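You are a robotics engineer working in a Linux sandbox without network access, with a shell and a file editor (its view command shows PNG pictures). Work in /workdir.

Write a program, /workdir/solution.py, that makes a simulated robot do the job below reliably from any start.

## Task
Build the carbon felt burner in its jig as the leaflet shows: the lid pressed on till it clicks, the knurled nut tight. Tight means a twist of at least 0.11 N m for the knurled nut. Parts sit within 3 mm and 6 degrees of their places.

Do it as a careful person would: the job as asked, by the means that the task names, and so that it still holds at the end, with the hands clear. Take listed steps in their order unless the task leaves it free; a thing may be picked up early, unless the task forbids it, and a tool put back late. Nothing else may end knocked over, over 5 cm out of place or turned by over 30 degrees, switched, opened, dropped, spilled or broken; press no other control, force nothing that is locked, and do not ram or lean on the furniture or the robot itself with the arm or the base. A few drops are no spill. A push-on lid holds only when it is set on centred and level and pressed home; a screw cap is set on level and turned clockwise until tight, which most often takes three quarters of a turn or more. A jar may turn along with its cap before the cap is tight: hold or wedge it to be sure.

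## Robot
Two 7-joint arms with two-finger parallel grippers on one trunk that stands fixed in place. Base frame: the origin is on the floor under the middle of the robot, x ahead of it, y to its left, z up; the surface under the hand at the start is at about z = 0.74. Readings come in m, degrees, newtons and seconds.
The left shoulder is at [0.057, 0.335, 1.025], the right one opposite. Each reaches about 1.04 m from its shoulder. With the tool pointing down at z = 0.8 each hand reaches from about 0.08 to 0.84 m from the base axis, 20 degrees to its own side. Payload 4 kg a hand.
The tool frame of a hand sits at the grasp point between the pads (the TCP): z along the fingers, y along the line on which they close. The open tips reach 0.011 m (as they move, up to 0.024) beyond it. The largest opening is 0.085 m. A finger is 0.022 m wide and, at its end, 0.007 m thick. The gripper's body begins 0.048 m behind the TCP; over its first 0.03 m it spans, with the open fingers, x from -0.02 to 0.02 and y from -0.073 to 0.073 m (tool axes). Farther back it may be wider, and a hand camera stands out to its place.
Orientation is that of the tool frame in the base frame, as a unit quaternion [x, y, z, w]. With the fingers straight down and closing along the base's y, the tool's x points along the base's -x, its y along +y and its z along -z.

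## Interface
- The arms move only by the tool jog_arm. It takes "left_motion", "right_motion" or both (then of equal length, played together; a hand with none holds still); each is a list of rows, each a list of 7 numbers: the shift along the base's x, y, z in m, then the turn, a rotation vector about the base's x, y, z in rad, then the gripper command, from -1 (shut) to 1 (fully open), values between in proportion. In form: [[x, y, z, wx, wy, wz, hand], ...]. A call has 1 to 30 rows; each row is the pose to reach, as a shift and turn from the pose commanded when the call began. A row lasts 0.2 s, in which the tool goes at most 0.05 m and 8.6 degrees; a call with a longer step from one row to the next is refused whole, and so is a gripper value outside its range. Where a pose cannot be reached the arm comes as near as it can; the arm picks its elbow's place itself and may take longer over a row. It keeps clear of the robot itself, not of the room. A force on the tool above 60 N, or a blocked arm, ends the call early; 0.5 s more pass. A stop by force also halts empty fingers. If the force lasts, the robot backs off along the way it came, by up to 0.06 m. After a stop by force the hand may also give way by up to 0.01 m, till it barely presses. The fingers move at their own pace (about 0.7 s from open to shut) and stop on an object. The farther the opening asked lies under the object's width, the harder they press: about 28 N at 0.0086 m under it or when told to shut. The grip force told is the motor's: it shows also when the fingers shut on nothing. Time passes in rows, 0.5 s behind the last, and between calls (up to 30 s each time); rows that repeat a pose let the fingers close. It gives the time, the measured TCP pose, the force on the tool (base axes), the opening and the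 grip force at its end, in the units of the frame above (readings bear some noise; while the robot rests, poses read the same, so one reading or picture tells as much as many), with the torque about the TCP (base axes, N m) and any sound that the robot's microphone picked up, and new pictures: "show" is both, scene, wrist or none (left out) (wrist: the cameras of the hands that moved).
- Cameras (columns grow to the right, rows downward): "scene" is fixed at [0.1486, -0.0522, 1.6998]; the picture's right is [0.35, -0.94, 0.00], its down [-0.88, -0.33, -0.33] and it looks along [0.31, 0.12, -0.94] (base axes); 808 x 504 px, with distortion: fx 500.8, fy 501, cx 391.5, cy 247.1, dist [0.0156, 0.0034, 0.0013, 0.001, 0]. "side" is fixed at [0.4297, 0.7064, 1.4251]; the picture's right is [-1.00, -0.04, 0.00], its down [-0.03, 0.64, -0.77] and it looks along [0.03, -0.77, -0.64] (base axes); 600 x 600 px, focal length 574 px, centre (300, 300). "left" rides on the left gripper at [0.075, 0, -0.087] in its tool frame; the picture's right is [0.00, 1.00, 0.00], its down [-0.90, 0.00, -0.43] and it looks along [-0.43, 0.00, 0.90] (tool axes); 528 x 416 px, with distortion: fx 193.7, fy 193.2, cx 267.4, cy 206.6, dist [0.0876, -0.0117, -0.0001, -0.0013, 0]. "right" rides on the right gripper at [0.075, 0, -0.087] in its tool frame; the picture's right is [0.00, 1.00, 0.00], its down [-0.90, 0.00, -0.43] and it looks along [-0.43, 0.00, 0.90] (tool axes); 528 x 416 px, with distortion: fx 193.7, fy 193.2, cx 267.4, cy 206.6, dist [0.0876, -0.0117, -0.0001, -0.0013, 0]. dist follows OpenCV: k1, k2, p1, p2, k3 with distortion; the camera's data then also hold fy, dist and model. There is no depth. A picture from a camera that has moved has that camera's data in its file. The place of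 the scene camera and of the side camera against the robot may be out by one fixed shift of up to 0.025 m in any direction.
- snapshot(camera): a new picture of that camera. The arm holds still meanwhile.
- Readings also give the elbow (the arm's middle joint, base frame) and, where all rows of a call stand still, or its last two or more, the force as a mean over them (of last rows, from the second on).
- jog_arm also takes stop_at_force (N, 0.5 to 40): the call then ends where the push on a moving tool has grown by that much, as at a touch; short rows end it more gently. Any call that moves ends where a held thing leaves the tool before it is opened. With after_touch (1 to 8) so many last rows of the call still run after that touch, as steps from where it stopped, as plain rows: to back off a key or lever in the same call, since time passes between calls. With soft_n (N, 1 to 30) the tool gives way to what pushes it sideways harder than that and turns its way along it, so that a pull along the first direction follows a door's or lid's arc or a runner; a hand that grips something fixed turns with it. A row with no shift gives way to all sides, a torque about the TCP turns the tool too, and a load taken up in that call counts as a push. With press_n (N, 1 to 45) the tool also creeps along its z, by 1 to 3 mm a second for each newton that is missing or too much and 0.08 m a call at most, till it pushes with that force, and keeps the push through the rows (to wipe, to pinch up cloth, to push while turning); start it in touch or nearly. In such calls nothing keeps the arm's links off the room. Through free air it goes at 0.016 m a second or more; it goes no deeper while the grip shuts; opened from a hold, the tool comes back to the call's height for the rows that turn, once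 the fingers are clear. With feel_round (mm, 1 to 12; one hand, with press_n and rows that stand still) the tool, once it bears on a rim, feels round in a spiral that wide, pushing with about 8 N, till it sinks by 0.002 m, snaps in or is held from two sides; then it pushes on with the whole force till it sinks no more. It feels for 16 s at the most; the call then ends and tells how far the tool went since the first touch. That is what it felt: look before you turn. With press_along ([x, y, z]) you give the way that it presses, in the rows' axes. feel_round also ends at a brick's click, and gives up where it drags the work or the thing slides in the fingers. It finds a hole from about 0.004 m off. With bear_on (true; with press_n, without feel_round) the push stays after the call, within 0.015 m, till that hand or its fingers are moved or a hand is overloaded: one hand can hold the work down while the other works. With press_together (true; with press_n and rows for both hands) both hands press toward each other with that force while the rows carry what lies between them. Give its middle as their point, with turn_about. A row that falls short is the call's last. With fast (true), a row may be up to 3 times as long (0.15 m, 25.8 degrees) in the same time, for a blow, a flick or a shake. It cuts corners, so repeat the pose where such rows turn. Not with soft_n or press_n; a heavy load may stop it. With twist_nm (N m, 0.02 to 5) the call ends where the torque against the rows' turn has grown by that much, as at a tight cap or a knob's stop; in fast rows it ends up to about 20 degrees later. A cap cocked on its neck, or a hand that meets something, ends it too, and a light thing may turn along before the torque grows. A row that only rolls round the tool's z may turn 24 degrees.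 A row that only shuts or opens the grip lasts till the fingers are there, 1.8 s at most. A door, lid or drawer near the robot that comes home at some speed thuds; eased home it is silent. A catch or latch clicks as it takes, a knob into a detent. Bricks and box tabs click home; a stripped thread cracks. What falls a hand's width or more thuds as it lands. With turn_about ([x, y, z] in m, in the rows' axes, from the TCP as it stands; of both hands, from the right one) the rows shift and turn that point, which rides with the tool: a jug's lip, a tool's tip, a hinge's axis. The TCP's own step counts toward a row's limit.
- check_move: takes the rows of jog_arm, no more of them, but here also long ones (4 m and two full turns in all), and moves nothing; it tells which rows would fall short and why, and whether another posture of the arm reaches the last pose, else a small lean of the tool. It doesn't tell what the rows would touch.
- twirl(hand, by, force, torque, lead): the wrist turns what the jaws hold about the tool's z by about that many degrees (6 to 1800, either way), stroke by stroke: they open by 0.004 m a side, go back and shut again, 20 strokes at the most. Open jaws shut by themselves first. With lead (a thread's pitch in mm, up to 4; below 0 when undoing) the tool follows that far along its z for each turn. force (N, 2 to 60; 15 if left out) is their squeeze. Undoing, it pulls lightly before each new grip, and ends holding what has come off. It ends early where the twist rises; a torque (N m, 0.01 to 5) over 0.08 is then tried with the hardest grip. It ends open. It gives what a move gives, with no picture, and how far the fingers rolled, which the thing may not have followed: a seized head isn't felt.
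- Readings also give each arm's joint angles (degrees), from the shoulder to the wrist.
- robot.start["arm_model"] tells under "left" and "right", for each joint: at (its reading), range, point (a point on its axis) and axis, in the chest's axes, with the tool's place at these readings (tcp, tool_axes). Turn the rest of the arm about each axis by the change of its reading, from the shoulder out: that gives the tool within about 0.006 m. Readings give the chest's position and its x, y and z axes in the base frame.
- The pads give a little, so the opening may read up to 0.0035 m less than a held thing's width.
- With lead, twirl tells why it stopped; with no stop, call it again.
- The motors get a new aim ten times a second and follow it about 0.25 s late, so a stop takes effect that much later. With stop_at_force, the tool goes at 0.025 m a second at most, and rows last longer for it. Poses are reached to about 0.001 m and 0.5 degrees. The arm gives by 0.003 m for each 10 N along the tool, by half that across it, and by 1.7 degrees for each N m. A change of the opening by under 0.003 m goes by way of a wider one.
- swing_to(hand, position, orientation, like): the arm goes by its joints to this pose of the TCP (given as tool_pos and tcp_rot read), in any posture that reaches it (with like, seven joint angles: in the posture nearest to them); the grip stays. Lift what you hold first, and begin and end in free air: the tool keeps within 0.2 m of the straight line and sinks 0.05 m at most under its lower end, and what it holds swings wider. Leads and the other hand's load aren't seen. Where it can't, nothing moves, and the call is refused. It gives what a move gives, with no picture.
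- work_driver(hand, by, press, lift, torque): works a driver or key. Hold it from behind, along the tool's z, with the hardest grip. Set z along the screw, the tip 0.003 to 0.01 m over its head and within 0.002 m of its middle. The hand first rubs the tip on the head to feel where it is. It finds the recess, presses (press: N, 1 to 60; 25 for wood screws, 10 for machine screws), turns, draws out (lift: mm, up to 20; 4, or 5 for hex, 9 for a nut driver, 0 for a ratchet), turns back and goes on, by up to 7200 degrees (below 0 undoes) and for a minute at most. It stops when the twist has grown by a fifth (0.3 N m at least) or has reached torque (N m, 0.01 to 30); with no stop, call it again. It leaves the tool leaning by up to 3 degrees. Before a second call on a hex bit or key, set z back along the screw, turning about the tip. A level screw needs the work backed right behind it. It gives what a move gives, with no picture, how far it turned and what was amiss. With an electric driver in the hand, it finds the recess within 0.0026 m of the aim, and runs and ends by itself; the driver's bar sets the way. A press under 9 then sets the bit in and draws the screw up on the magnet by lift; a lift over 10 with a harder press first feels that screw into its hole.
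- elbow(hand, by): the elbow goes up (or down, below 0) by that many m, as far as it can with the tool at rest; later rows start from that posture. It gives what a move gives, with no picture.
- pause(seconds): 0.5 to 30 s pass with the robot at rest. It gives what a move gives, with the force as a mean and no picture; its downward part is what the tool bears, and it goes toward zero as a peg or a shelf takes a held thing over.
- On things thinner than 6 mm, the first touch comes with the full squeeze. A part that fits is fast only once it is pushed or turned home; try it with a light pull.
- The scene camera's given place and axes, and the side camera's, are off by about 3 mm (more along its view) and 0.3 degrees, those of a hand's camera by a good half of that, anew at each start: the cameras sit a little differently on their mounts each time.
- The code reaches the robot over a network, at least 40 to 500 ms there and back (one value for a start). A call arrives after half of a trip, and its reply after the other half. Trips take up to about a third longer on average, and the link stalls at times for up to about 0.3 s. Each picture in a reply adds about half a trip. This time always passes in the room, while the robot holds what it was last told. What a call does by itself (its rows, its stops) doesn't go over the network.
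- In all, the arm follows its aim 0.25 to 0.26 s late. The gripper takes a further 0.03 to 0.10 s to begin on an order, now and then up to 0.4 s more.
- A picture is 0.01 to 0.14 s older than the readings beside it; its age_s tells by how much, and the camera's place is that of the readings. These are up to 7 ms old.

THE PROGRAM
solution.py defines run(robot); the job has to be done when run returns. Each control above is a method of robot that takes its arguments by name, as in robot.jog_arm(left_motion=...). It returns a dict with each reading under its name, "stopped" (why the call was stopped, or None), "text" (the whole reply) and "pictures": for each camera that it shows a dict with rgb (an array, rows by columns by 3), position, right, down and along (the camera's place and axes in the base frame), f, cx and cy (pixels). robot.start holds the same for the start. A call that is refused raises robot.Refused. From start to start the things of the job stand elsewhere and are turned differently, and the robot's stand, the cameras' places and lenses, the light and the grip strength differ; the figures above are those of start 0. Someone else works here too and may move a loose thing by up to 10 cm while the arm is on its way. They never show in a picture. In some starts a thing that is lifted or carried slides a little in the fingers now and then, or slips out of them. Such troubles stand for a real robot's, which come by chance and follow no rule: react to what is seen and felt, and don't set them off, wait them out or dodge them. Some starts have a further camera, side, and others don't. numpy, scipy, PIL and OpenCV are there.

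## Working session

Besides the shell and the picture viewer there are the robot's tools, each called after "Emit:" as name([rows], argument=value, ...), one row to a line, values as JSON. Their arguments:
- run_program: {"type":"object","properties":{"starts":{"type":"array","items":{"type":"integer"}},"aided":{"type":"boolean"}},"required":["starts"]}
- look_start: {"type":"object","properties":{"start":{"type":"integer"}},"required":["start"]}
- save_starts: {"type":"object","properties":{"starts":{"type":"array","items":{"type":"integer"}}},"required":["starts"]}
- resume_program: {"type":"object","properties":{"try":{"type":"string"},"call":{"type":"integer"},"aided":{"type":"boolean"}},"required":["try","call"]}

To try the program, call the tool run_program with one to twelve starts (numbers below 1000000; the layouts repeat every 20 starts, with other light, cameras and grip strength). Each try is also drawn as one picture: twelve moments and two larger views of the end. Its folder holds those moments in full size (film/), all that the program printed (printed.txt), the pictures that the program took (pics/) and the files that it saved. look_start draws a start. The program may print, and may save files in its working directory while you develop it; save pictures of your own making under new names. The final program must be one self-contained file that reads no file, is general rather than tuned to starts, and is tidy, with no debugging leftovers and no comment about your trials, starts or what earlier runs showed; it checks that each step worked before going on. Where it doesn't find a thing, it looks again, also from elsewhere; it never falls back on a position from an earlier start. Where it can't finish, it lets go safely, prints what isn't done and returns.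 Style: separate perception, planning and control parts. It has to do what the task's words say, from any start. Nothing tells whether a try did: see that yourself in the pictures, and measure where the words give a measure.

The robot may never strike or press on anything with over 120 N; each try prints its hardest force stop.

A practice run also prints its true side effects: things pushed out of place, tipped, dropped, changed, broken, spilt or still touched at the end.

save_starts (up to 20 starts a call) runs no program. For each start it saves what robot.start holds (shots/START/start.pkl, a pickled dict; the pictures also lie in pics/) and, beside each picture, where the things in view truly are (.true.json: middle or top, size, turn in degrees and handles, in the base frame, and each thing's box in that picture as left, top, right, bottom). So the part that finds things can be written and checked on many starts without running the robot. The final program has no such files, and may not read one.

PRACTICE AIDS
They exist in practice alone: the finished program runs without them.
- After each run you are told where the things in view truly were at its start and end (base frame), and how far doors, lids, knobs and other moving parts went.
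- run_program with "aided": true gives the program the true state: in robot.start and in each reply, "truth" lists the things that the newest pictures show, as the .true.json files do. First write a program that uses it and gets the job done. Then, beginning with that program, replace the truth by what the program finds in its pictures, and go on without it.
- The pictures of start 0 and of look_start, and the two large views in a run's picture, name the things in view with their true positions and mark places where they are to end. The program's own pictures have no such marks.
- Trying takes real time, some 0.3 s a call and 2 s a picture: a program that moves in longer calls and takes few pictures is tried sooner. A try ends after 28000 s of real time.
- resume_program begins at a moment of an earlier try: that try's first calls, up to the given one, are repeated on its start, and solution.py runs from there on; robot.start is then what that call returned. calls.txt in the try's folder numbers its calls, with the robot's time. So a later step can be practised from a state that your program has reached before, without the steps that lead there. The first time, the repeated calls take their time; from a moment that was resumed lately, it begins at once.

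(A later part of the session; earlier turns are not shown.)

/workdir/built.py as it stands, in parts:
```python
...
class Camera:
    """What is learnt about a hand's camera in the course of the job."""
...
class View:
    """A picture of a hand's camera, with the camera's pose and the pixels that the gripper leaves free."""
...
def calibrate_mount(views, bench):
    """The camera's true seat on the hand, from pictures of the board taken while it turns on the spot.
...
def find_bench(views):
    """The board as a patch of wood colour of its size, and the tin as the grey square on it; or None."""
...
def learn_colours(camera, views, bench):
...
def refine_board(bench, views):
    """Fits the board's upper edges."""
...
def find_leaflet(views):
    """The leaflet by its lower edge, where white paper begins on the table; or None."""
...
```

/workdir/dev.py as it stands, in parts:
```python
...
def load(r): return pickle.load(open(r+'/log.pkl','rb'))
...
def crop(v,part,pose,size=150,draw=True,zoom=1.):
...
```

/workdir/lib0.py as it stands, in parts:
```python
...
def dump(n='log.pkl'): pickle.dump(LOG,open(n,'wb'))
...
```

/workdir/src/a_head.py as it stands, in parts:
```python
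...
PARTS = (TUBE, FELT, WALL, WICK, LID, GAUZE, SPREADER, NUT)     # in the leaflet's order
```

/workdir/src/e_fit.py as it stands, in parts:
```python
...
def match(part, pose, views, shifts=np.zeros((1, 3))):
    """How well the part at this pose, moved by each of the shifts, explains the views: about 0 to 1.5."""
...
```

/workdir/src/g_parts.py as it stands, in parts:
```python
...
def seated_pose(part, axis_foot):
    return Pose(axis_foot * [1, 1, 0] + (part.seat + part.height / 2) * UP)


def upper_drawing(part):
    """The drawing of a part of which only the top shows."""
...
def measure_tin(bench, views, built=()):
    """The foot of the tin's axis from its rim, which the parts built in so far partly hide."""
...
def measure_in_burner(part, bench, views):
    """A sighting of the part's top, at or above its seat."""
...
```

```bash
cd /workdir && cat src/f_bench.py src/g_parts.py
```

```text
# ======================================================================================
# Perception: the board, the jig and the leaflet
# ======================================================================================

@dataclass
class Bench:
    """The things that stay where they are."""
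    board: np.ndarray           # the middle of the board, at z = 0
    yaw: float
    tin: np.ndarray             # the foot of the tin's axis, at z = 0
    leaflet: tuple = None       # the middle of its lower edge, and the direction in which it leans away

    def on_board(self, points):
        """Points in the board's own frame."""
        return (points - self.board) @ turn(UP, self.yaw)

    def height(self, points, margin=0.0):
        """The top of the table, board or jig under each point."""
        local = self.on_board(points)[..., :2]
        from_tin = abs(local - self.on_board(self.tin)[:2]).max(-1)
        return np.where(from_tin < JIG_HALF + margin, JIG_TOP,
                        np.where((abs(local) < BOARD_HALF + margin).all(-1), BOARD_TOP, TABLE_TOP))

    def leaflet_gap(self, points):
        """How far each point is from the leaflet's wedge; negative inside."""
        if self.leaflet is None:
            return np.ones(points.shape[:-1])
        foot, away = self.leaflet
        lean = np.radians(LEAFLET_LEAN)
        relative = points - foot
        before = relative[..., 2] * np.sin(lean) - relative @ away * np.cos(lean)
        beside = abs(relative @ np.cross(UP, away)) - LEAFLET_HALF
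        return np.maximum(np.maximum(before, beside), points[..., 2] - LEAFLET_TOP)


class Plan:
    """A grid over the table, for laying pictures onto level planes."""

    def __init__(self, step, x=(0.12, 0.95), y=(-0.6, 0.6)):
        self.step = step
        self.points = np.stack(np.broadcast_arrays(np.arange(*x, step)[:, None], np.arange(*y, step), 0.0), -1)

    def lay(self, views, picture_of, height):
        """The mean over the views of picture_of(view) at each grid point, and how much it was seen."""
        points = self.points + np.asarray(height)[..., None] * UP
        total = weights = 0
        for view in views:
            uv = view.project(points)
            weight = sample(view.free, uv, cv2.INTER_NEAREST) * 0.08 / ((points - view.position) ** 2).sum(-1)
            total, weights = total + weight * sample(picture_of(view), uv), weights + weight
        return (total / (weights + 1e-6)).astype(np.float32), weights

    def best_pattern(self, image, pattern, size, yaws):
        """The place and yaw at which pattern(x, y), which reaches size from its middle, fits the image best."""
        reach = np.arange(-int(size / self.step), int(size / self.step) + 1) * self.step
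        local = np.stack(np.broadcast_arrays(reach[:, None], reach, 0.0), -1)
        best = (-np.inf,)
        for yaw in yaws:
            kernel = pattern(*np.moveaxis(local @ turn(UP, yaw), -1, 0)[:2]).astype(np.float32)
            fit = cv2.filter2D(image, -1, kernel / abs(kernel).sum(), borderType=cv2.BORDER_CONSTANT)
            best = max(best, (float(fit.max()), int(fit.argmax()), yaw))
        return best[0], self.points.reshape(-1, 3)[best[1]].copy(), float(best[2])


def find_bench(views):
    """The board as a patch of wood colour of its size, and the tin as the grey square on it; or None."""
    plan = Plan(0.003)
    warmth, seen = plan.lay(views, lambda view: view.colour[..., 1] + view.colour[..., 2], BOARD_TOP)
    seen = seen > 0
    wood = (ramp(warmth - np.percentile(warmth[seen], 30), 0.25, 0.45) * 2 - 1) * seen
    _, board, yaw = plan.best_pattern(
        wood, lambda x, y: rectangle(x, y, BOARD_HALF) * 2 - rectangle(x, y, BOARD_HALF + 0.02), 0.28, range(-90, 90, 2))
    bench = Bench(board, yaw, board)
    inside = (abs(bench.on_board(plan.points)[..., :2]) < BOARD_HALF - 0.004).all(-1)
    fit, bench.tin, _ = plan.best_pattern(
        (-wood * inside).astype(np.float32),
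        lambda x, y: rectangle(x, y, (TIN_HALF,) * 2) * 2 - rectangle(x, y, (0.05, 0.05)), 0.075, [yaw])
    return bench if wood[inside].mean() > 0.5 and fit > 0.5 else None


def rectangle(x, y, half):
    return ((abs(x) < half[0]) & (abs(y) < half[1])).astype(float)


def learn_colours(camera, views, bench):
    plan = Plan(0.006)
    beyond = (abs(bench.on_board(plan.points)[..., :2]) - BOARD_HALF).max(-1)
    for name, area in (("wood", beyond < -0.01), ("mat", (beyond > 0.015) & (beyond < 0.06))):
        points = plan.points[area] + BOARD_TOP * UP
        colours = [sample(view.colour, view.project(points))[view.sees(points)] for view in views]
        setattr(camera, name, np.median(np.vstack(colours), 0))


def refine_board(bench, views):
    """Fits the board's upper edges."""
    along = np.linspace(-0.95, 0.95, 40)
    sides = [(np.eye(3)[k] * side * BOARD_HALF[k] + np.outer(along * BOARD_HALF[1 - k], np.eye(3)[1 - k]),
              np.tile(np.eye(3)[1 - k], (len(along), 1))) for k in (0, 1) for side in (-1, 1)]
    local, directions = (np.vstack(column) for column in zip(*sides))
    for reach in (6, 4, 3, 2):
        rotation = turn(UP, bench.yaw)
        arms = local @ rotation.T
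        normal, pull = np.diag([1e4, 1e4, 1e2]), np.zeros(3)
        for view in views:
            offset, clarity, gain = edge_offsets(view, bench.board + arms + BOARD_TOP * UP, directions @ rotation.T, reach)
            jacobian = np.c_[gain[:, :2], np.cross(arms, gain)[:, 2]]
            weight = clarity / (1 + (offset / (0.4 * reach)) ** 2)
            normal += jacobian.T @ (jacobian * weight[:, None])
            pull += jacobian.T @ (weight * offset)
        step = np.linalg.solve(normal, pull)
        bench.board, bench.yaw = bench.board + [step[0], step[1], 0], bench.yaw + np.degrees(step[2])


def find_leaflet(views):
    """The leaflet by its lower edge, where white paper begins on the table; or None."""
    plan = Plan(0.003)
    white, seen = plan.lay(views, lambda view: view.materials["white"], TABLE_TOP)
    fit, foot, yaw = plan.best_pattern(
        ((2 * white - 1) * (seen > 0)).astype(np.float32),
        lambda x, y: rectangle(x - 0.006, y, (0.006, LEAFLET_HALF)) * 2 - rectangle(x, y, (0.012, LEAFLET_HALF + 0.03)),
        0.25, range(-45, 46))
    return (foot + TABLE_TOP * UP - 0.005 * heading(yaw), heading(yaw)) if fit > 0.45 else None
# ======================================================================================
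# Perception: finding the loose parts
# ======================================================================================

LEVEL = (0.004, 0.004, 0.0005), (0, 0, 0.3)     # the play of a part that stands or lies level


@dataclass
class Sighting:
    part: Part
    pose: Pose
    score: float


def hull_points(part, pose):
    """Points on the rims and the flank of a part."""
    rings = {(radius, height) for inner, outer, bottom, top in part.solid
             for radius, height in ((inner, bottom), (outer, bottom), (outer, top), (inner, top),
                                    ((inner + outer) / 2, bottom), (outer, (bottom + top) / 2))}
    local = np.vstack([RING * radius + height * UP for radius, height in sorted(rings)]) / 1000
    return pose.centre + (local - part.height / 2 * UP) @ frame_about(pose.axis)


def resting_height(part, axis, places, bench):
    """The height of the part's middle when it is let down at each of the places with this axis."""
    hull = hull_points(part, Pose(np.zeros(3), axis))
    hull = hull[hull[:, 2] < hull[:, 2].min() + JIG_TOP - TABLE_TOP]
    return (bench.height(places[:, None] + hull) - hull[:, 2]).max(1)


def possible_axes(part):
    axes = [UP] + [turn(heading(yaw), tilt) @ UP for tilt, step in ((15, 45), (29, 30), (45, 30), (68, 30))
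                   for yaw in range(0, 360, step)] + [heading(yaw) for yaw in range(0, 180, 15)]
    return axes if part.reversible else axes + [-axis for axis in axes[:9]]


def nearest_views(views, place, count):
    """The views that show the place best."""
    def remoteness(view):
        around = place + np.vstack([RING[::4] * 0.02, np.zeros(3)])
        return np.linalg.norm(view.position - place) / (view.sees(around).mean() + 1e-3) ** 2
    return [view for view in sorted(views, key=remoteness)[:count] if remoteness(view) < 2]


def rate(part, pose, views, bench):
    """A sighting whose score also counts whether the part could rest like that."""
    if part.reversible and pose.axis[2] < 0:
        pose = Pose(pose.centre, -pose.axis)
    nudged = [turn(direction, 7) @ pose.axis for direction in RING[::3] @ frame_about(pose.axis)]
    rest, *others = (resting_height(part, axis, pose.centre[None], bench)[0] for axis in [pose.axis] + nudged)
    doubt = 0.3 * ramp(abs(pose.centre[2] - rest), 0.002, 0.01) + 0.15 * ramp(rest - min(others), 0.0002, 0.001)
    return Sighting(part, pose, match(part, pose, views)[0] - doubt - 0.1 * (pose.tilt > 100) + 0.04 * is_square(pose.axis))


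def is_square(axis):
    """Whether a part with this axis stands or lies exactly level."""
    return min(abs(axis[2]), 1 - abs(axis[2])) < 1e-5


def search_part(part, place, views, bench, reach):
    """The best pose of the part within reach of the place, whichever way it stands, leans or lies."""
    views = nearest_views(views, place, 4)
    if not views:
        return None
    step = min(0.0025, 0.012 * min(np.linalg.norm(view.position - place) for view in views))
    grid = np.arange(-int(reach / step), int(reach / step) + 1) * step
    places = box_corners(grid, grid, [0])
    places = place * [1, 1, 0] + places[np.linalg.norm(places, axis=1) <= reach]
    near_step = np.ptp(bench.height(place + np.vstack([RING * (reach + part.radius + part.height) * k for k in (0.5, 1)]))) > 0
    guesses = []
    for axis in possible_axes(part):
        if is_square(axis) or near_step:
            centres = places + np.outer(resting_height(part, axis, places, bench), UP)
            middle = Pose(centres.mean(0), axis)
            scores = match(part, middle, views, centres - middle.centre)
            guesses.append((scores.max() - 0.1 * (axis[2] < -0.1), Pose(centres[scores.argmax()], axis)))
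            if len(guesses) == 1 and scores.max() > 0.95:
                plain = rate(part, refine_pose(part, guesses[0][1], views, *LEVEL), views, bench)
                if plain.score > 1.05 and refine_pose(part, plain.pose, views).tilt < 3:
                    return plain
    guesses = [pose for _, pose in sorted(guesses, key=lambda guess: -guess[0])]
    poses = [refine_pose(part, pose, views) for pose in guesses[:4]]
    squares = [pose for pose in guesses if is_square(pose.axis)][:2]
    if poses[0].tilt < 20:
        squares.append(Pose(np.r_[poses[0].centre[:2], resting_height(part, UP, poses[0].centre[None], bench)]))
    poses += [refine_pose(part, pose, views, *LEVEL) for pose in squares]
    return max((rate(part, pose, views, bench) for pose in poses), key=lambda sighting: sighting.score)


def open_ground(plan, views, bench):
    """Where on the grid a loose part could be told from its surroundings: not at large things or off the table."""
    strange, _ = plan.lay(views, lambda view: ramp(abs(view.tones[2]), 0.02, 0.055).astype(np.float32), BOARD_TOP)
    ground = (bench.leaflet_gap(plan.points + TABLE_TOP * UP) > 0.008) & (bench.height(plan.points, -0.004) < JIG_TOP)
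    _, labels, stats, _ = cv2.connectedComponentsWithStats(((strange > 0.5) & ground).astype(np.uint8))
    large = (stats[:, 2:4].max(1) * plan.step > 0.14)[labels] & (labels > 0)
    return ground & (cv2.dilate(large.astype(np.uint8), np.ones((9, 9), np.uint8)) == 0)


def likely_places(part, plan, ground, views, bench):
    """Places where a lone patch of the part's material and size shows, the clearest first."""
    height = blur(np.minimum(bench.height(plan.points), BOARD_TOP), 4) + 0.75 * part.height
    looks, _ = plan.lay(views, lambda view: view.materials[part.material], height)
    size = max(part.radius, part.height / 3) + 0.002
    reach = np.arange(-int(size / plan.step) - 8, int(size / plan.step) + 9) * plan.step
    distance = np.hypot(reach[:, None], reach)
    disc, ring = distance < size, abs(distance - size - 0.011) < 0.004
    patch = cv2.filter2D((looks * ground).astype(np.float32), -1, disc / disc.sum() - 1.5 * ring / ring.sum())
    patch = blur(patch, 1.5) * ground
    peaks = (patch == cv2.dilate(patch, (distance < size + 0.008).astype(np.uint8))) & (patch > 0.06)
    return (plan.points + height[..., None] * UP)[peaks][np.argsort(-patch[peaks])]


def overlap(part, place, other):
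    return np.linalg.norm((place - other.pose.centre)[:2]) < 0.9 * max(part.radius, other.part.radius) + 0.004


def find_parts(parts, views, bench, region, known=()):
    """Sightings of as many of the parts as the views show, no two of them on one spot."""
    plan = Plan(0.002)
    ground = open_ground(plan, views, bench)
    candidates = []
    for part in sorted(parts, key=lambda part: (part.material == "steel", -part.radius)):
        taken = [*known, *(other for other in candidates
                           if other.score > (1.0 if other.part.material != part.material else 1.15))]
        places = [place for place in likely_places(part, plan, ground, views, bench)
                  if region(place) and not any(overlap(part, place, other) for other in taken)]
        for place in places[:1 + sum(other.material == part.material for other in PARTS)]:
            sighting = search_part(part, place, views, bench, 0.007 + 0.2 * max(part.radius, part.height))
            if sighting and sighting.score > 0.5:
                candidates.append(sighting)
                if sighting.score > 1.2:
                    break
    found = {}
    for sighting in sorted(candidates, key=lambda sighting: -sighting.score - 8 * sighting.part.radius):
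        if sighting.part not in found and not any(
                overlap(sighting.part, sighting.pose.centre, other) for other in [*known, *found.values()]):
            found[sighting.part] = sighting
    return found


# ======================================================================================
# Perception: parts in the hand and in the burner
# ======================================================================================

def seated_pose(part, axis_foot):
    return Pose(axis_foot * [1, 1, 0] + (part.seat + part.height / 2) * UP)


def upper_drawing(part):
    """The drawing of a part of which only the top shows."""
    high = part.height * 1000 - 2
    return replace(part, edges=tuple(edge for edge in part.edges if edge[1] > high),
                   lines=tuple(line for line in part.lines if line[1] > high),
                   solid=tuple((inner, outer, max(bottom, high), top)
                               for inner, outer, bottom, top in part.solid if top > high))


def measure_tin(bench, views, built=()):
    """The foot of the tin's axis from its rim, which the parts built in so far partly hide."""
    cover = tuple((inner, outer, bottom + 1000 * (part.seat - BOARD_TOP), top + 1000 * (part.seat - BOARD_TOP))
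                  for part in built for inner, outer, bottom, top in part.solid)
    drawing, pose = replace(TIN, cover=cover), seated_pose(TIN, bench.tin)
    if not built:
        grid = np.arange(-0.008, 0.0081, 0.0005)
        shifts = box_corners(grid, grid, [0])
        pose = Pose(pose.centre + shifts[line_brightness(drawing, pose, views, shifts).argmax()])
    pose = refine_pose(drawing, pose, views, (0.001, 0.001, 0.0005), (0, 0, 0), (2, 1.5, 1.2, 1.2))
    return pose.centre * [1, 1, 0]


def line_brightness(part, pose, views, shifts):
    """How well the part's bright lines, moved by each of the shifts, lie on bright lines of the views."""
    total = np.zeros(len(shifts))
    for view in views:
        shape = outline(part, pose, view)
        uv, normal = image_normals(view, shape.points[shape.bright] + shifts[:, None], shape.tangents[shape.bright])
        middle, left, right = (sample(view.blue, uv + k * normal) for k in (0, -2, 2))
        total += np.tanh((middle - np.maximum(left, right)) / 0.1).clip(0).mean(1)
    return total


def measure_in_burner(part, bench, views):
    """A sighting of the part's top, at or above its seat."""
    drawing, seated = upper_drawing(part), seated_pose(part, bench.tin)
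    grid = np.arange(-0.003, 0.0031, 0.00075)
    shifts = box_corners(grid, grid, np.arange(-0.001, part.entry - part.seat + 0.002, 0.001))
    scores = match(drawing, seated, views, shifts)
    starts = [seated, Pose(seated.centre + shifts[scores.argmax()])]
    poses = [refine_pose(drawing, start, views, (0.002, 0.002, 0.002), (0.1, 0.1, 0.1), (2.5, 2, 1.5, 1.2, 1.2))
             for start in starts]
    return max((Sighting(part, pose, match(drawing, pose, views)[0]) for pose in poses), key=lambda s: s.score)


def measure_in_hand(part, expected, view, depth_play):
    """A sighting of the held part, given and returned in the tool's frame."""
    rotation, position = view.tool_rotation, view.tool_position
    pose = expected.carried_by(position, rotation)
    shifts = np.outer(np.arange(-0.005, 0.0051, 0.0005), rotation[:, 0])
    pose = Pose(pose.centre + shifts[match(part, pose, [view], shifts).argmax()], pose.axis)
    pose = refine_pose(part, pose, [view], (0.002, 0.002, depth_play), (0, 0, 0), (2.5, 2, 1.5, 1.2, 1.2))
    return Sighting(part, pose.seen_from(position, rotation), match(part, pose, [view])[0])
```

```bash
cd /workdir && cat src/h_plan.py; cat mk.py recorder.py dev.py
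```

```text
# ======================================================================================
# Planning
# ======================================================================================

SIDES = {"left": 1, "right": -1}
TRAVEL_HEIGHT = 0.865       # of the TCP: the fingers and what they hold pass over everything on the board
SPARE_OPENING = 0.014


def box_gap(points, half):
    beyond = abs(points) - half
    return np.linalg.norm(np.maximum(beyond, 0), axis=-1) + np.minimum(beyond.max(-1), 0)


def cylinder_gap(points, pose, radius, height):
    along = (points - pose.centre) @ pose.axis
    across = np.sqrt(np.maximum(((points - pose.centre) ** 2).sum(-1) - along ** 2, 0))
    return box_gap(np.stack([across, along], -1), (radius, height / 2))


def box_surface(x, y, z, spacing):
    lines = [np.linspace(low, high, int(abs(high - low) / spacing) + 2) for low, high in (x, y, z)]
    points = box_corners(*lines)
    return points[((points == points.min(0)) | (points == points.max(0))).any(1)]


@lru_cache(maxsize=None)
def finger_tips(width):
    """Points on the last stretch of both fingers, in the tool frame."""
    tip, half = finger_reach(width), width / 2
    return np.vstack([box_surface((-0.011, 0.011), (side * half, side * (half + 0.0075)), (tip - 0.02, tip), 0.0076)
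                      for side in (-1, 1)])


@lru_cache(maxsize=None)
def hand_points(width):
    """Points on the whole hand with its camera and wrist, in the tool frame."""
    mix = np.linspace(0, 1, 4)[:, None, None, None]
    linkage = [(mix * hull[:, None] + (1 - mix) * hull).reshape(-1, 3) for hull in gripper_hulls(width)]
    body = [box_surface((-0.04, 0.04), (-0.04, 0.04), (-0.14, -0.08), 0.02),
            box_surface((0.04, 0.102), (-0.025, 0.025), (-0.125, -0.078), 0.015),
            box_surface((-0.047, 0.085), (-0.047, 0.047), (-0.33, -0.145), 0.03)]
    linkage = np.unique(np.round(np.vstack(linkage) / 0.002), axis=0) * 0.002
    return np.vstack([linkage[linkage[:, 2] < finger_reach(width) - 0.02]] + body)


@dataclass
class Room:
    """All that the hands have to keep clear of."""
    bench: Bench
    loose: dict = field(default_factory=dict)       # part -> its last sighting
    built: list = field(default_factory=list)

    def gap(self, points, but=None):
        """How far each point is from the nearest thing, but for one loose part."""
        bench = self.bench
        local = bench.on_board(points) - TABLE_TOP * UP
        peg = bench.board + turn(UP, bench.yaw) @ PEG_ON_BOARD + BOARD_TOP * UP
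        cylinders = [(Pose(peg), 0.003, 0.03), (Pose(bench.tin + BOARD_TOP * UP), 0.003, 2 * (STUD_TOP - BOARD_TOP))]
        cylinders += [(seated_pose(part, bench.tin), part.radius, part.height) for part in [TIN] + self.built]
        cylinders += [(seen.pose, part.radius, part.height) for part, seen in self.loose.items() if part is not but]
        gaps = [points[..., 2] - TABLE_TOP, bench.leaflet_gap(points) - 0.004,
                box_gap(local, np.r_[BOARD_HALF, BOARD_TOP - TABLE_TOP]),
                box_gap(local - bench.on_board(bench.tin), (JIG_HALF, JIG_HALF, JIG_TOP - TABLE_TOP))]
        low, high = points.reshape(-1, 3).min(0), points.reshape(-1, 3).max(0)
        gaps += [cylinder_gap(points, *cylinder) for cylinder in cylinders
                 if box_gap(cylinder[0].centre - (low + high) / 2, (high - low) / 2) < 0.09]
        return np.min(gaps, 0)

    def hand_gap(self, position, rotation, width, but=None):
        """The gap round the hand; its bulk is to keep 6 mm more than its finger tips."""
        return min(self.gap(position + finger_tips(width) @ rotation.T, but).min(),
                   self.gap(position + hand_points(width) @ rotation.T, but).min() - 0.006)


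@dataclass
class Grasp:
    position: np.ndarray
    rotation: np.ndarray
    width: float            # of the part between the pads
    held: Pose              # the part in the tool's frame
    cost: float

    @property
    def opening(self):
        return round(min(self.width + SPARE_OPENING, 0.084), 4)

    @property
    def approach(self):
        """Where the fingers start their last stretch, clear of the part."""
        return self.position - 0.04 * self.rotation[:, 2]


def yaw_of(rotation):
    """The tool's turn about the vertical, from the pose in which the fingers close along y."""
    return np.degrees(np.arctan2(-rotation[0, 1], rotation[1, 1]))


def wrist_strain(rotation, side):
    """0 for a turn that comes easily to this hand, 1 at the end of its range."""
    yaw = (SIDES[side] * yaw_of(rotation) + 120) % 360 - 120
    return max(-yaw / 75, (yaw - 45) / 150, 0) + abs(yaw) / 2000


def hands_for(place):
    return sorted(SIDES, key=lambda side: -SIDES[side] * place[1])


def pad_contact(part, held, width):
    """The length along which the pads touch a part that is held across its flank."""
    _, _, bottom, top = part.solid[0]
    line = held.centre + np.outer(np.linspace(bottom, top, 40) / 1000 - part.height / 2, held.axis)
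    inside = (abs(line[:, 0]) < 0.0105) & (line[:, 2] < finger_reach(width) - 0.0005)
    return inside.mean() * (top - bottom) / 1000


def grasps_for(part, pose, room, slants):
    """Grasps across the part's flank, the fingers at one of the slants to its axis; the roomiest first."""
    width, frame = 2 * part.radius, frame_about(pose.axis)
    reach, opening = finger_reach(width), round(min(width + SPARE_OPENING, 0.084), 4)
    start = np.degrees(np.arctan2(frame[1, 1], frame[0, 1]))
    grasps = []
    for spin, slant in itertools.product(start + np.arange(0, 360, 10), slants):
        closing = heading(spin) @ frame
        along = turn(closing, slant) @ -pose.axis
        if angle_between(along, -UP) > 58:
            continue
        rotation = np.stack([np.cross(closing, along), closing, along], 1)
        if slant == 0:
            spots = [(0, part.grip - part.height / 2 + k) for k in ((0,) if pose.tilt < 1 else (0, -0.0015, -0.003))]
        else:
            spots = itertools.product(np.arange(-0.012, 0.0121, 0.003), np.arange(-0.009, 0.0091, 0.0015))
        helds = [Pose(np.array([across, 0, reach - depth]), pose.axis @ rotation) for across, depth in spots]
        contacts = np.array([pad_contact(part, held, width) for held in helds])
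        positions = np.array([pose.centre - rotation @ held.centre for held in helds])
        tips = np.vstack([finger_tips(opening), finger_tips(width)]) @ rotation.T
        gaps = room.gap(positions[:, None] + tips, part).min(1)
        for held, position, contact, gap in zip(helds, positions, contacts, gaps):
            if gap > 0.001 and contact > 0.003:
                cost = 2 * ramp(gap, 0.003, 0.001) + 0.5 * ramp(gap, 0.015, 0.003) + 3 * ramp(contact, 0.008, 0.003)
                grasps.append(Grasp(position, rotation, width, held, cost + angle_between(along, -UP) / 60))
    return sorted(grasps, key=lambda grasp: grasp.cost)


def is_clear(grasp, part, room):
    """Whether the hand can come down to the grasp and rise from it."""
    stations = [(grasp.position, grasp.width), (grasp.position, grasp.opening), (grasp.approach, grasp.opening),
                ((grasp.position + grasp.approach) / 2, grasp.opening), (grasp.position + 0.02 * UP, grasp.width)]
    return all(room.hand_gap(position, grasp.rotation, width, part) > 0.001 for position, width in stations)


def free_spots(part, room, side):
    """Places on the board where the part can stand with room round it, the best first."""
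    bench = room.bench
    local = box_corners(np.arange(-0.085, 0.086, 0.017), np.arange(-0.165, 0.166, 0.015), [0])
    spots = bench.board + local @ turn(UP, bench.yaw).T
    around = spots[:, None] + np.vstack([RING[::2] * part.radius, np.zeros(3)]) + (BOARD_TOP + 0.012) * UP
    others = [seen for other, seen in room.loose.items() if other is not part]
    gaps = [np.linalg.norm((spots - seen.pose.centre)[:, :2], axis=1) - seen.part.radius for seen in others]
    gaps += [box_gap(local - bench.on_board(bench.tin), (JIG_HALF, JIG_HALF, 1)),
             np.linalg.norm(local - PEG_ON_BOARD, axis=1), bench.leaflet_gap(around).min(1)]
    room_round = np.min(gaps, 0) - part.radius
    easy = np.linalg.norm(spots[:, :2] - [0.47, SIDES[side] * 0.12], axis=1)
    order = np.argsort(10 * ramp(room_round, 0.05, 0.015) + 10 * easy)
    return spots[order][room_round[order] > 0.015] + BOARD_TOP * UP


def standing_rotation(part, held):
    """The tool's rotation at yaw 0 that stands the held part on its lower face, or None."""
    axis = -held.axis if part.reversible and held.axis[2] > 0 else held.axis
    pitch = np.degrees(np.arctan2(axis[0], -axis[2]))
    return tool_rotation(0, pitch) if abs(pitch) < 58 else None


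def set_downs(part, grasp, rotation, room, side):
    """Tool poses, turned from the rotation about the vertical only, that set the held part on a free spot."""
    lowest = hull_points(part, grasp.held.carried_by(np.zeros(3), rotation))[:, 2].min()
    for spot in free_spots(part, room, side)[:30:3]:
        for yaw in (0, 45, 90, 135, -45, 180):
            turned = turn(UP, SIDES[side] * yaw) @ rotation
            position = spot - (turned @ grasp.held.centre) * [1, 1, 0] - lowest * UP
            if is_clear(replace(grasp, position=position, rotation=turned), part, room):
                yield position, turned


def tip_clearance(part, grasp, rotation):
    """How far the finger tips stay above the ground when the held part is set down in this rotation."""
    lowest = hull_points(part, grasp.held.carried_by(np.zeros(3), rotation))[:, 2].min()
    return (finger_tips(grasp.width) @ rotation[2]).min() - lowest


def viewpoint(place, offset, yaw, height, room):
    """A pose of the open hand near the place, as low as the things round it allow."""
    position, rotation = place * [1, 1, 0] + [offset[0], offset[1], height], tool_rotation(yaw)
    while room.hand_gap(position, rotation, 0.085) < 0.018 and position[2] < 1.05:
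        position = position + 0.005 * UP
    return position, rotation
"""mk.py [final]: builds solution.py (with a recorder unless final)"""
import glob,sys,re
src='\n\n'.join(open(f).read() for f in sorted(glob.glob('/workdir/src/*.py'))).rstrip()+'\n'
if len(sys.argv)>1 and sys.argv[1]=='final':
    src=''.join(l for l in src.splitlines(True) if not l.rstrip().endswith('#DBG')); src=re.sub(r'\n{4,}','\n\n\n',src)
else:
    src+=open('/workdir/recorder.py').read()
    if len(sys.argv)>1: src+=open(sys.argv[1]).read()
open('/workdir/solution.py','w').write(src)


import pickle as _pk, io as _io, sys as _sys, traceback as _tb, time as _tm
np.set_printoptions(suppress=True, linewidth=200)
class _Rec:
    def __init__(s, r): s._r = r; s.log = []; s.start = r.start; s.Refused = r.Refused
    def __getattr__(s, n):
        f = getattr(s._r, n)
        def g(**k):
            try: r = f(**k)
            except s.Refused as e: print('REFUSED', n, e); raise
            s.log.append((n, k, dict(r))); return r
        return g
_run = run
def run(robot):
    global note
    rec = _Rec(robot); out = _sys.stdout; _sys.stdout = buf = _io.StringIO(); _n = note; t0 = _tm.process_time()
    note = lambda *w: _n('%3d' % len(rec.log), *w)
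    try: _run(rec)
    except Exception: print(_tb.format_exc())
    finally:
        _sys.stdout = out; open('notes.txt', 'w').write(buf.getvalue()); _pk.dump(rec.log, open('calls.pkl', 'wb'))
        print('cpu', int(_tm.process_time() - t0), buf.getvalue().strip().splitlines()[-1][:200])
import glob,pickle,sys,time,os
src='\n\n'.join(open(f).read() for f in sorted(glob.glob('/workdir/src/*.py')))
open('/workdir/built.py','w').write(src.rstrip()+'\n')
from built import *
from sheet import sheet
np.set_printoptions(precision=2,suppress=True,linewidth=200)
def load(r): return pickle.load(open(r+'/log.pkl','rb'))
def mk(l,cam): return View(l['pic'],cam,l['read'][l['side']+'_width'])
def truth(L):
    T={}
    for l in L:
        for t in l['truth'] or []: T.setdefault(t['name'],t)
    return T
R8=sorted(glob.glob('/workdir/runs/008_*')); R7=sorted(glob.glob('/workdir/runs/007_*'))
def crop(v,part,pose,size=150,draw=True,zoom=1.):
    uv=v.project(pose.centre); h=(max(part.radius*2,part.height)*0.92/np.linalg.norm(v.position-pose.centre)*193+3)*zoom; sc=size/2/h
    im=cv2.warpAffine(v.rgb,np.array([[sc,0,size/2-uv[0]*sc],[0,sc,size/2-uv[1]*sc]]),(size,size),flags=cv2.INTER_CUBIC)
    im=((im/255.)**.75*255).astype(np.uint8)
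    if draw:
        o=outline(part,pose,v)
        for p,b,s in zip((v.project(o.points)-uv)*sc+size/2,o.bright,v.sees(o.points)):
            x,y=np.round(p).astype(int)
            if s and 0<=x<size-1 and 0<=y<size-1: im[y:y+2,x:x+2]=(255,0,255) if b else (0,255,0)
    return im
def tof(l,name):
    for t in l['truth'] or []:
        if t['name']==name: return t
```

```bash
cd /workdir && ls runs runs/011_start18 && cut -c1-260 runs/011_start18/notes.txt
```

```text
runs:
002_start0
003_start18
004_start18
005_start18
006_start18
007_start20
007_start21
007_start22
007_start24
007_start29
007_start30
007_start31
007_start33
008_start41
008_start43
008_start45
008_start46
008_start47
008_start48
008_start49
008_start52
008_start54
008_start55
008_start56
008_start57
009_start18
010_start18
011_start18

runs/011_start18:
calls.pkl
calls.txt
film
film.png
notes.txt
pics
printed.txt
solution.py
 14 left offset [-0.5906 -0.5342 -0.3598] mount [ 1.7673  0.4779 -3.1773]
 38 right offset [ 0.765   0.5605 -1.091 ] mount [-1.0588  0.2831 -3.0758]
 54 tin [0.4247 0.05   0.    ] board [0.3942 0.0491 0.    ] -0.0288 leaflet (array([ 0.643, -0.015,  0.74 ]), array([1., 0., 0.]))
 54   survey brown burner lid [ 0.4528 -0.1372  0.7615] 0 1.45
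 54   survey white wick ring [0.2916 0.1892 0.7619] 0 1.36
 54   survey carbon felt coil [0.4664 0.2999 0.7511] 0 1.36
 54   survey brass flame spreader [ 0.3931 -0.0367  0.7565] 0 1.32
 54   survey brass core tube [0.5003 0.0064 0.7677] 0 1.36
 54   survey gauze cover [0.2712 0.0681 0.7564] 0 1.2
 54   survey drilled inner wall [0.3779 0.1767 0.7637] 0 1.2
 54   survey knurled nut [0.5687 0.1287 0.7459] 0 1.15
 64   close brass core tube [0.5007 0.0061 0.7666] [-0.  0.  1.] 1.39
 65   grasp left yaw 0 tilt 0 cost 0.0 held [0.     0.     0.0284] [-0.  0. -1.] asked 1
 71   closed 0.0129 [1.  0.5 2.5] 31.7
 76   in hand [ 1.4587  0.     30.1589] [ 1.3632 -0.0584 30.1615] 1.22 [ 1.3313 -0.0313 30.1639] 1.26 0.0129
 78   entry [0.2999 0.2124 0.2861]
 80   down [-0.0001  0.5124 -1.1139] [0.5 0.3 0. ] True
 90   SEATED brass core tube [ 1.096   0.5473 -1.3731] 3.3 0.85 tin [0.4247 0.0503 0.    ] t 143.9
 98   close carbon felt coil [0.4669 0.3    0.7511] [-0. -0.  1.] 1.42
 99   grasp left yaw 50 tilt 0 cost 0.05 held [0.     0.     0.0268] [ 0.  0. -1.] asked 1
105   closed 0.022 [-0.1 -0.5  0.7] 0.2
106   pick failed [0.4672 0.2995 0.7785] [0.4669 0.3    0.7778] [-0.1  0.5 -0.2]
115   close carbon felt coil [0.4646 0.2898 0.761 ] [-0.0368 -0.7755  0.6302] 0.13
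122   search brass flame spreader [ 0.3924 -0.0351  0.757 ] 0 1.4
122   search carbon felt coil [0.5335 0.3301 0.7516] 0 1.36
122   search knurled nut [0.5683 0.1305 0.7457] 0 1.0
122   search white wick ring [0.3851 0.0873 0.7913] 65 0.59
122   search gauze cover [0.7225 0.415  0.7612] 89 0.59
129   close carbon felt coil [0.5342 0.3304 0.751 ] [-0. -0.  1.] 1.43
130   grasp left yaw 0 tilt 0 cost 0.04 held [0.     0.     0.0268] [-0.  0. -1.] asked 1
136   closed 0.0307 [-0.4 -0.4 -1.1] 35.1
141   in hand [-0.4558 -0.     26.1766] [-0.8815 -0.0786 26.1807] 1.35 [-0.8138 -0.1823 26.1877] 1.35 0.0307
143   entry [ 0.8503  0.8042 -0.0877]
144   down [-0.0497  0.2042 28.5123] [ 0.4 -0.6 -0.1] True
145   felt [ 0.1503  0.9042 -0.8877] [-0.2 -0.5  0.1] ['time: 220.2', 'the left tool went since the first touch: [-0.0004, 0.0017, -0.0295]', 'stopped in row 5 (left hand): it sank and bears again, or is held from two sides; the commanded pose is now the measu
155   SEATED carbon felt coil [2.7533 1.8409 0.7071] 9.3 0.82 tin [0.4247 0.0502 0.    ] t 229.1
163   close drilled inner wall [0.3779 0.177  0.7633] [0. 0. 1.] 1.26
164   grasp left yaw 0 tilt 0 cost 0.03 held [0.     0.     0.0263] [ 0.  0. -1.] asked 1
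170   closed 0.0362 [ 0.4  0.2 -1.3] 35.5
175   in hand [ 0.5588 -0.     26.8304] [ 0.1925  0.0277 26.8319] 1.15 [ 0.6136 -0.0844 26.8319] 1.07 0.0362
177   entry [-0.6778  0.7106 -0.3319]
178   down [ 0.1222 -0.8894 22.2681] [-1.   0.7 -0.5] True
179   felt [ 0.0222 -2.3894 -0.9319] [-0.1  1.   1.3] ['time: 259.6', 'the left tool went since the first touch: [-0.0008, -0.0017, -0.0223]', 'stopped in row 5 (left hand): it sank and bears again, or is held from two sides; the commanded pose is now the meas
189   SEATED drilled inner wall [ 2.3304 -0.7379 -1.0681] 0.6 1.04 tin [0.425  0.0502 0.    ] t 268.5
197   close white wick ring [0.2918 0.189  0.7617] [0. 0. 1.] 1.38
198   grasp left yaw 0 tilt 0 cost 0.28 held [0.     0.     0.0241] [ 0.  0. -1.] asked 1
204   closed 0.0496 [ 0.5 -0.2 -0.2] 35.8
209   in hand [-0.5135  0.     24.7349] [-0.9406 -0.1    24.7372] 1.09 [-0.8467 -0.1407 24.7353] 1.11 0.0496
211   entry [-0.225  -0.4379  1.1647]
212   down [0.175  0.6621 9.0647] [-0.5 -0.4  0.5] True
213   felt [-1.025  -0.1379 -1.3353] [ 1.1  0.4 -0.9] ['time: 303.3', 'the left tool went since the first touch: [-0.0011, -0.0007, -0.0102]', 'stopped in row 5 (left hand): it sank and bears again, or is held from two sides; the commanded pose is now the meas
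223   SEATED white wick ring [ 0.7019 -0.4045 -1.2477] 0.4 1.42 tin [0.4249 0.0501 0.    ] t 312.4
233   close brown burner lid [ 0.4531 -0.137   0.7616] [ 0. -0.  1.] 1.45
234   grasp right yaw 0 tilt 0 cost 0.25 held [0.     0.     0.0186] [ 0.  0. -1.] asked 1
240   closed 0.0602 [-0.3 -1.2  2.9] 35.2
245   in hand [-0.3427  0.     19.2884] [-0.7583  0.2915 19.2787] 1.39 [-0.5671  0.2916 19.2675] 1.39 0.0602
247   entry [-0.039   0.8411 -0.7675]
248   down [ 0.061  -0.5589 -4.1675] [-0.1 -0.1  1.3] False
254   lid 22 [-0.0062  1.6494 -1.091 ] [-2.7 -2.8 20.6] True
263   SEATED brown burner lid [ 0.0767  0.0079 -1.1641] 0.7 1.32 tin [0.4249 0.0501 0.    ] t 362.9
273   close gauze cover [0.2707 0.068  0.7555] [0. 0. 1.] 1.14
274   grasp left yaw 0 tilt 0 cost 3.04 held [0.     0.     0.0209] [-0.  0. -1.] asked 1
280   closed 0.0423 [-0.8  0.3 -0.2] 35.5
285   in hand [ 0.6587  0.     21.2734] [ 0.1704  0.0284 21.2716] 0.76 [ 0.3467  0.0644 21.2619] 0.77 0.0423
287   entry [ 0.6704 -0.0941  0.2381]
288   down [ 0.7704 -0.0941 -0.6619] [-0.1  0.4  0.2] True
298   SEATED gauze cover [ 0.6293 -0.0254 -0.801 ] 0.7 0.87 tin [0.425  0.0501 0.    ] t 407.4
308   close brass flame spreader [ 0.3928 -0.0371  0.756 ] [ 0. -0.  1.] 1.41
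309   grasp right yaw 0 tilt 0 cost 2.06 held [0.    0.    0.023] [ 0.  0. -1.] asked 1
315   closed 0.0277 [-0.1 -0.2  1.1] 29.2
320   in hand [ 0.3614 -0.     23.7125] [ 0.0974  0.2819 23.7125] 1.34 [ 0.4096  0.3137 23.7176] 1.3 0.0277
322   entry [-0.7925  0.2552  0.8824]
323   down [ 0.1075  0.7552 -0.7176] [-0.1  0.2  0.4] True
333   SEATED brass flame spreader [ 0.1005  0.479  -1.8376] 1.2 1.29 tin [0.425  0.0501 0.    ] t 451.3
343   close knurled nut [0.5691 0.1293 0.745 ] [0. 0. 1.] 1.25
344   grasp left yaw 0 tilt 0 cost 1.51 held [0.     0.     0.0215] [ 0.  0. -1.] asked 1
350   closed 0.0194 [0.1 0.1 0.8] 29.6
355   in hand [ 0.5556 -0.     22.3179] [ 0.1145  0.0333 22.3139] 1.06 [ 0.1766  0.0034 22.3132] 1.12 0.0194
357   entry [-0.0595  0.0449 -0.4132]
358   down [ 0.2405  0.3449 -1.0132] [-0.5 -0.1  0.9] True
360   twirl [0.4255 0.0505 0.8323] ['time: 556.3', 'fingers rolled: 970.0', 'strokes: 6']
361   twirl [0.426 0.05  0.834] ['time: 626.0', 'fingers rolled: 900.0', 'strokes: 6']
362   twirl [0.4251 0.0499 0.8343] ['time: 663.3', 'fingers rolled: 296.0', 'strokes: 4', 'stopped: the twist at the wrist rose to the torque asked for']
374   SEATED knurled nut [ 0.0668  0.0509 -1.077 ] 3.4 1.28 tin [0.425  0.0501 0.    ] t 679.0
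```

View /workdir/start0/pics/000_side.png

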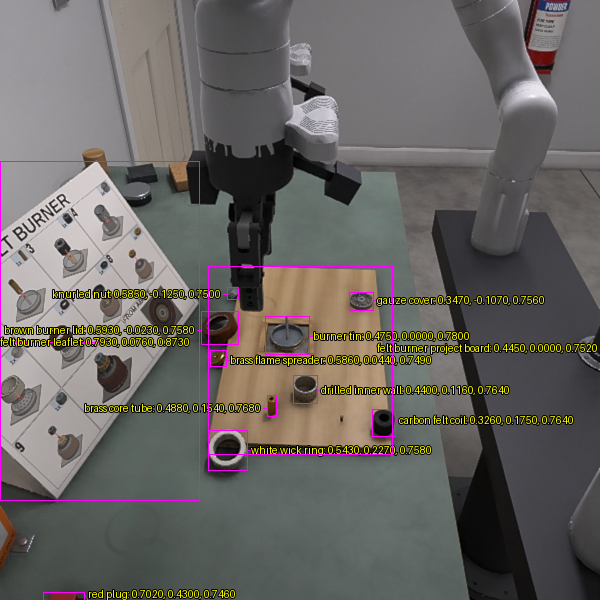

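```bash
cd /workdir && cat sheet.py && cat > rl.py <<'E'
from dev import *
def calls(r): return pickle.load(open(r+'/calls.pkl','rb'))
def cams(r):
    import re
    out={}
    for l in open(r+'/notes.txt'):
        m=re.match(r'\s*\d+ (left|right) offset \[(.*?)\] mount \[(.*?)\]',l)
        if m: out[m.group(1)]=np.array(m.group(2).split(),float)/1e3
    return out
def snaps(C): return [i for i,c in enumerate(C) if c[0]=='snapshot']
def tr(c,name):
    for t in c[2].get('truth') or []:
        if t['name']==name: return t
def setup(r):
    """re-derive cameras and bench from a run"""
    f=r+'/setup.pkl'
    C=calls(r)
    if os.path.exists(f): return (C,)+pickle.load(open(f,'rb'))
    off=cams(r); cam={s:Camera(offset=off[s]) for s in off}; S=snaps(C); bench=None; allv=[]
    for s in ('left','right'):
        idx=[i for i in S if C[i][1]['camera']==s][:10]
        V=lambda i:View(C[i][2]['pictures'][s],cam[s],C[i][2][s+'_width'])
        bench=bench or find_bench([V(idx[0])])
        cam[s].mount=calibrate_mount([V(i) for i in idx[1:6]],bench)
        own=[V(i) for i in idx]; learn_colours(cam[s],own,bench); allv+=own
    refine_board(bench,allv); bench.leaflet=find_leaflet(allv)
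    idx=[i for i in S if C[i][1]['camera']=='right'][10:12]
    bench.tin=measure_tin(bench,[View(C[i][2]['pictures']['right'],cam['right'],C[i][2]['right_width']) for i in idx])
    pickle.dump((cam,bench),open(f,'wb')); return C,cam,bench
def view(C,cam,i):
    s=C[i][1]['camera']; return View(C[i][2]['pictures'][s],cam[s],C[i][2][s+'_width'])
E
cat > a1.py <<'E'
from rl import *
C,cam,bench=setup('runs/011_start18'); print(bench)
S=snaps(C); ims=[]
for part,end in zip(PARTS,(90,155,189,223,263,298,333,374)):
    idx=[i for i in S if i<end][-2:]; vs=[view(C,cam,i) for i in idx]
    s=measure_in_burner(part,bench,vs); t=tr(C[idx[-1]],part.name)
    print(part.name,(s.pose.centre-seated_pose(part,bench.tin).centre)*1e3,s.pose.tilt,s.score,t and {k:v for k,v in t.items() if k not in('name','box')})
    for v in vs: ims.append(crop(v,upper_drawing(part),s.pose,250,zoom=max(1,0.025/max(part.radius,part.height/2))))
from PIL import Image
Image.fromarray(np.vstack([np.hstack(ims[i:i+4]) for i in range(0,16,4)])).save('v/a1.png')
E
OMP_NUM_THREADS=1 python3 a1.py
```

```text
import numpy as np, cv2, pickle
def sheet(ims,path,cols,scale=1,labels=None):
    h,w=max(i.shape[0] for i in ims),max(i.shape[1] for i in ims); h=int(h*scale); w=int(w*scale)
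    rows=(len(ims)+cols-1)//cols; W=np.zeros((rows*h,cols*w,3),np.uint8)
    for i,im in enumerate(ims):
        if im.ndim==2: im=np.dstack([im]*3)
        im=np.clip(im,0,255).astype(np.uint8)
        if scale!=1: im=cv2.resize(im,(int(im.shape[1]*scale),int(im.shape[0]*scale)),interpolation=cv2.INTER_CUBIC if scale>1 else cv2.INTER_AREA)
        im=np.ascontiguousarray(im)
        if labels: cv2.putText(im,str(labels[i]),(2,12),0,0.4,(255,255,0),1)
        W[(i//cols)*h:(i//cols)*h+im.shape[0],(i%cols)*w:(i%cols)*w+im.shape[1]]=im
    cv2.imwrite(path,W[...,::-1])Traceback (most recent call last):
  File "/workdir/a1.py", line 2, in <module>
    C,cam,bench=setup('runs/011_start18'); print(bench)
                ~~~~~^^^^^^^^^^^^^^^^^^^^
  File "/workdir/rl.py", line 23, in setup
    bench=bench or find_bench([V(idx[0])])
                               ~^^^^^^^^
  File "/workdir/rl.py", line 22, in <lambda>
    V=lambda i:View(C[i][2]['pictures'][s],cam[s],C[i][2][s+'_width'])
                                                  ~~~~~~~^^^^^^^^^^^^
KeyError: 'left_width'
```

View /workdir/v/a1.png

```text
The path /workdir/v/a1.png does not exist. Please provide a valid path.
```

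```bash
cd /workdir && python3 - <<'E'
import re
s=open('rl.py').read()
s=s.replace("C[i][2][s+'_width']","width(C,i,s)").replace("C[i][2]['right_width']","width(C,i,'right')")
s=s.replace("def setup(r):","def width(C,i,s):\n    while s+'_width' not in C[i][2]: i-=1\n    return C[i][2][s+'_width']\ndef setup(r):")
open('rl.py','w').write(s)
E
OMP_NUM_THREADS=1 python3 a1.py
```

```text
Bench(board=array([0.39, 0.05, 0.  ]), yaw=np.float64(-0.017786422709080776), tin=array([0.42, 0.05, 0.  ]), leaflet=(array([ 0.64, -0.01,  0.74]), array([1., 0., 0.])))
brass core tube [ 1.08  0.83 -1.38] 3.2488669727458364 0.8544589429151537 {'centre': [0.425, 0.051, 0.772], 'size': [0.013, 0.012, 0.032], 'yaw': 17.0, 'tilt': 0, 'foot_top_z': [0.756, 0.787]}
carbon felt coil [2.79 1.97 0.74] 9.327885547736985 0.8238844136391179 {'centre': [0.426, 0.052, 0.768], 'size': [0.031, 0.031, 0.024], 'yaw': 152.0, 'tilt': 0, 'foot_top_z': [0.756, 0.78]}
drilled inner wall [ 2.78 -0.46 -1.08] 0.8164054568761984 1.0370584799336238 {'centre': [0.427, 0.05, 0.768], 'size': [0.036, 0.036, 0.024], 'yaw': -85.0, 'tilt': 0, 'foot_top_z': [0.756, 0.78]}
white wick ring [ 0.88 -0.26 -1.23] 0.2514639110170405 1.4211929333588302 {'centre': [0.426, 0.05, 0.767], 'size': [0.051, 0.051, 0.022], 'yaw': -167.0, 'tilt': 0, 'foot_top_z': [0.756, 0.778]}
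brown burner lid [ 0.31  0.11 -1.2 ] 0.6683729088360604 1.3217612491056894 {'centre': [0.425, 0.05, 0.771], 'size': [0.06, 0.06, 0.021], 'yaw': 120.0, 'tilt': 0, 'foot_top_z': [0.761, 0.782]}
gauze cover [ 0.95  0.1  -0.82] 0.6960109940801262 0.8668416171332198 {'centre': [0.426, 0.05, 0.787], 'size': [0.043, 0.043, 0.009], 'yaw': -146.0, 'tilt': 0, 'foot_top_z': [0.782, 0.791]}
brass flame spreader [ 0.41  0.59 -1.84] 1.2082521211124728 1.2914377565506672 {'centre': [0.425, 0.05, 0.796], 'size': [0.028, 0.027, 0.01], 'yaw': -155.0, 'tilt': 0, 'foot_top_z': [0.791, 0.801]}
knurled nut [ 0.36  0.17 -1.06] 3.3667757240952336 1.278571348095904 {'centre': [0.425, 0.05, 0.807], 'size': [0.02, 0.019, 0.012], 'yaw': 160.0, 'tilt': 0, 'foot_top_z': [0.801, 0.813]}
```

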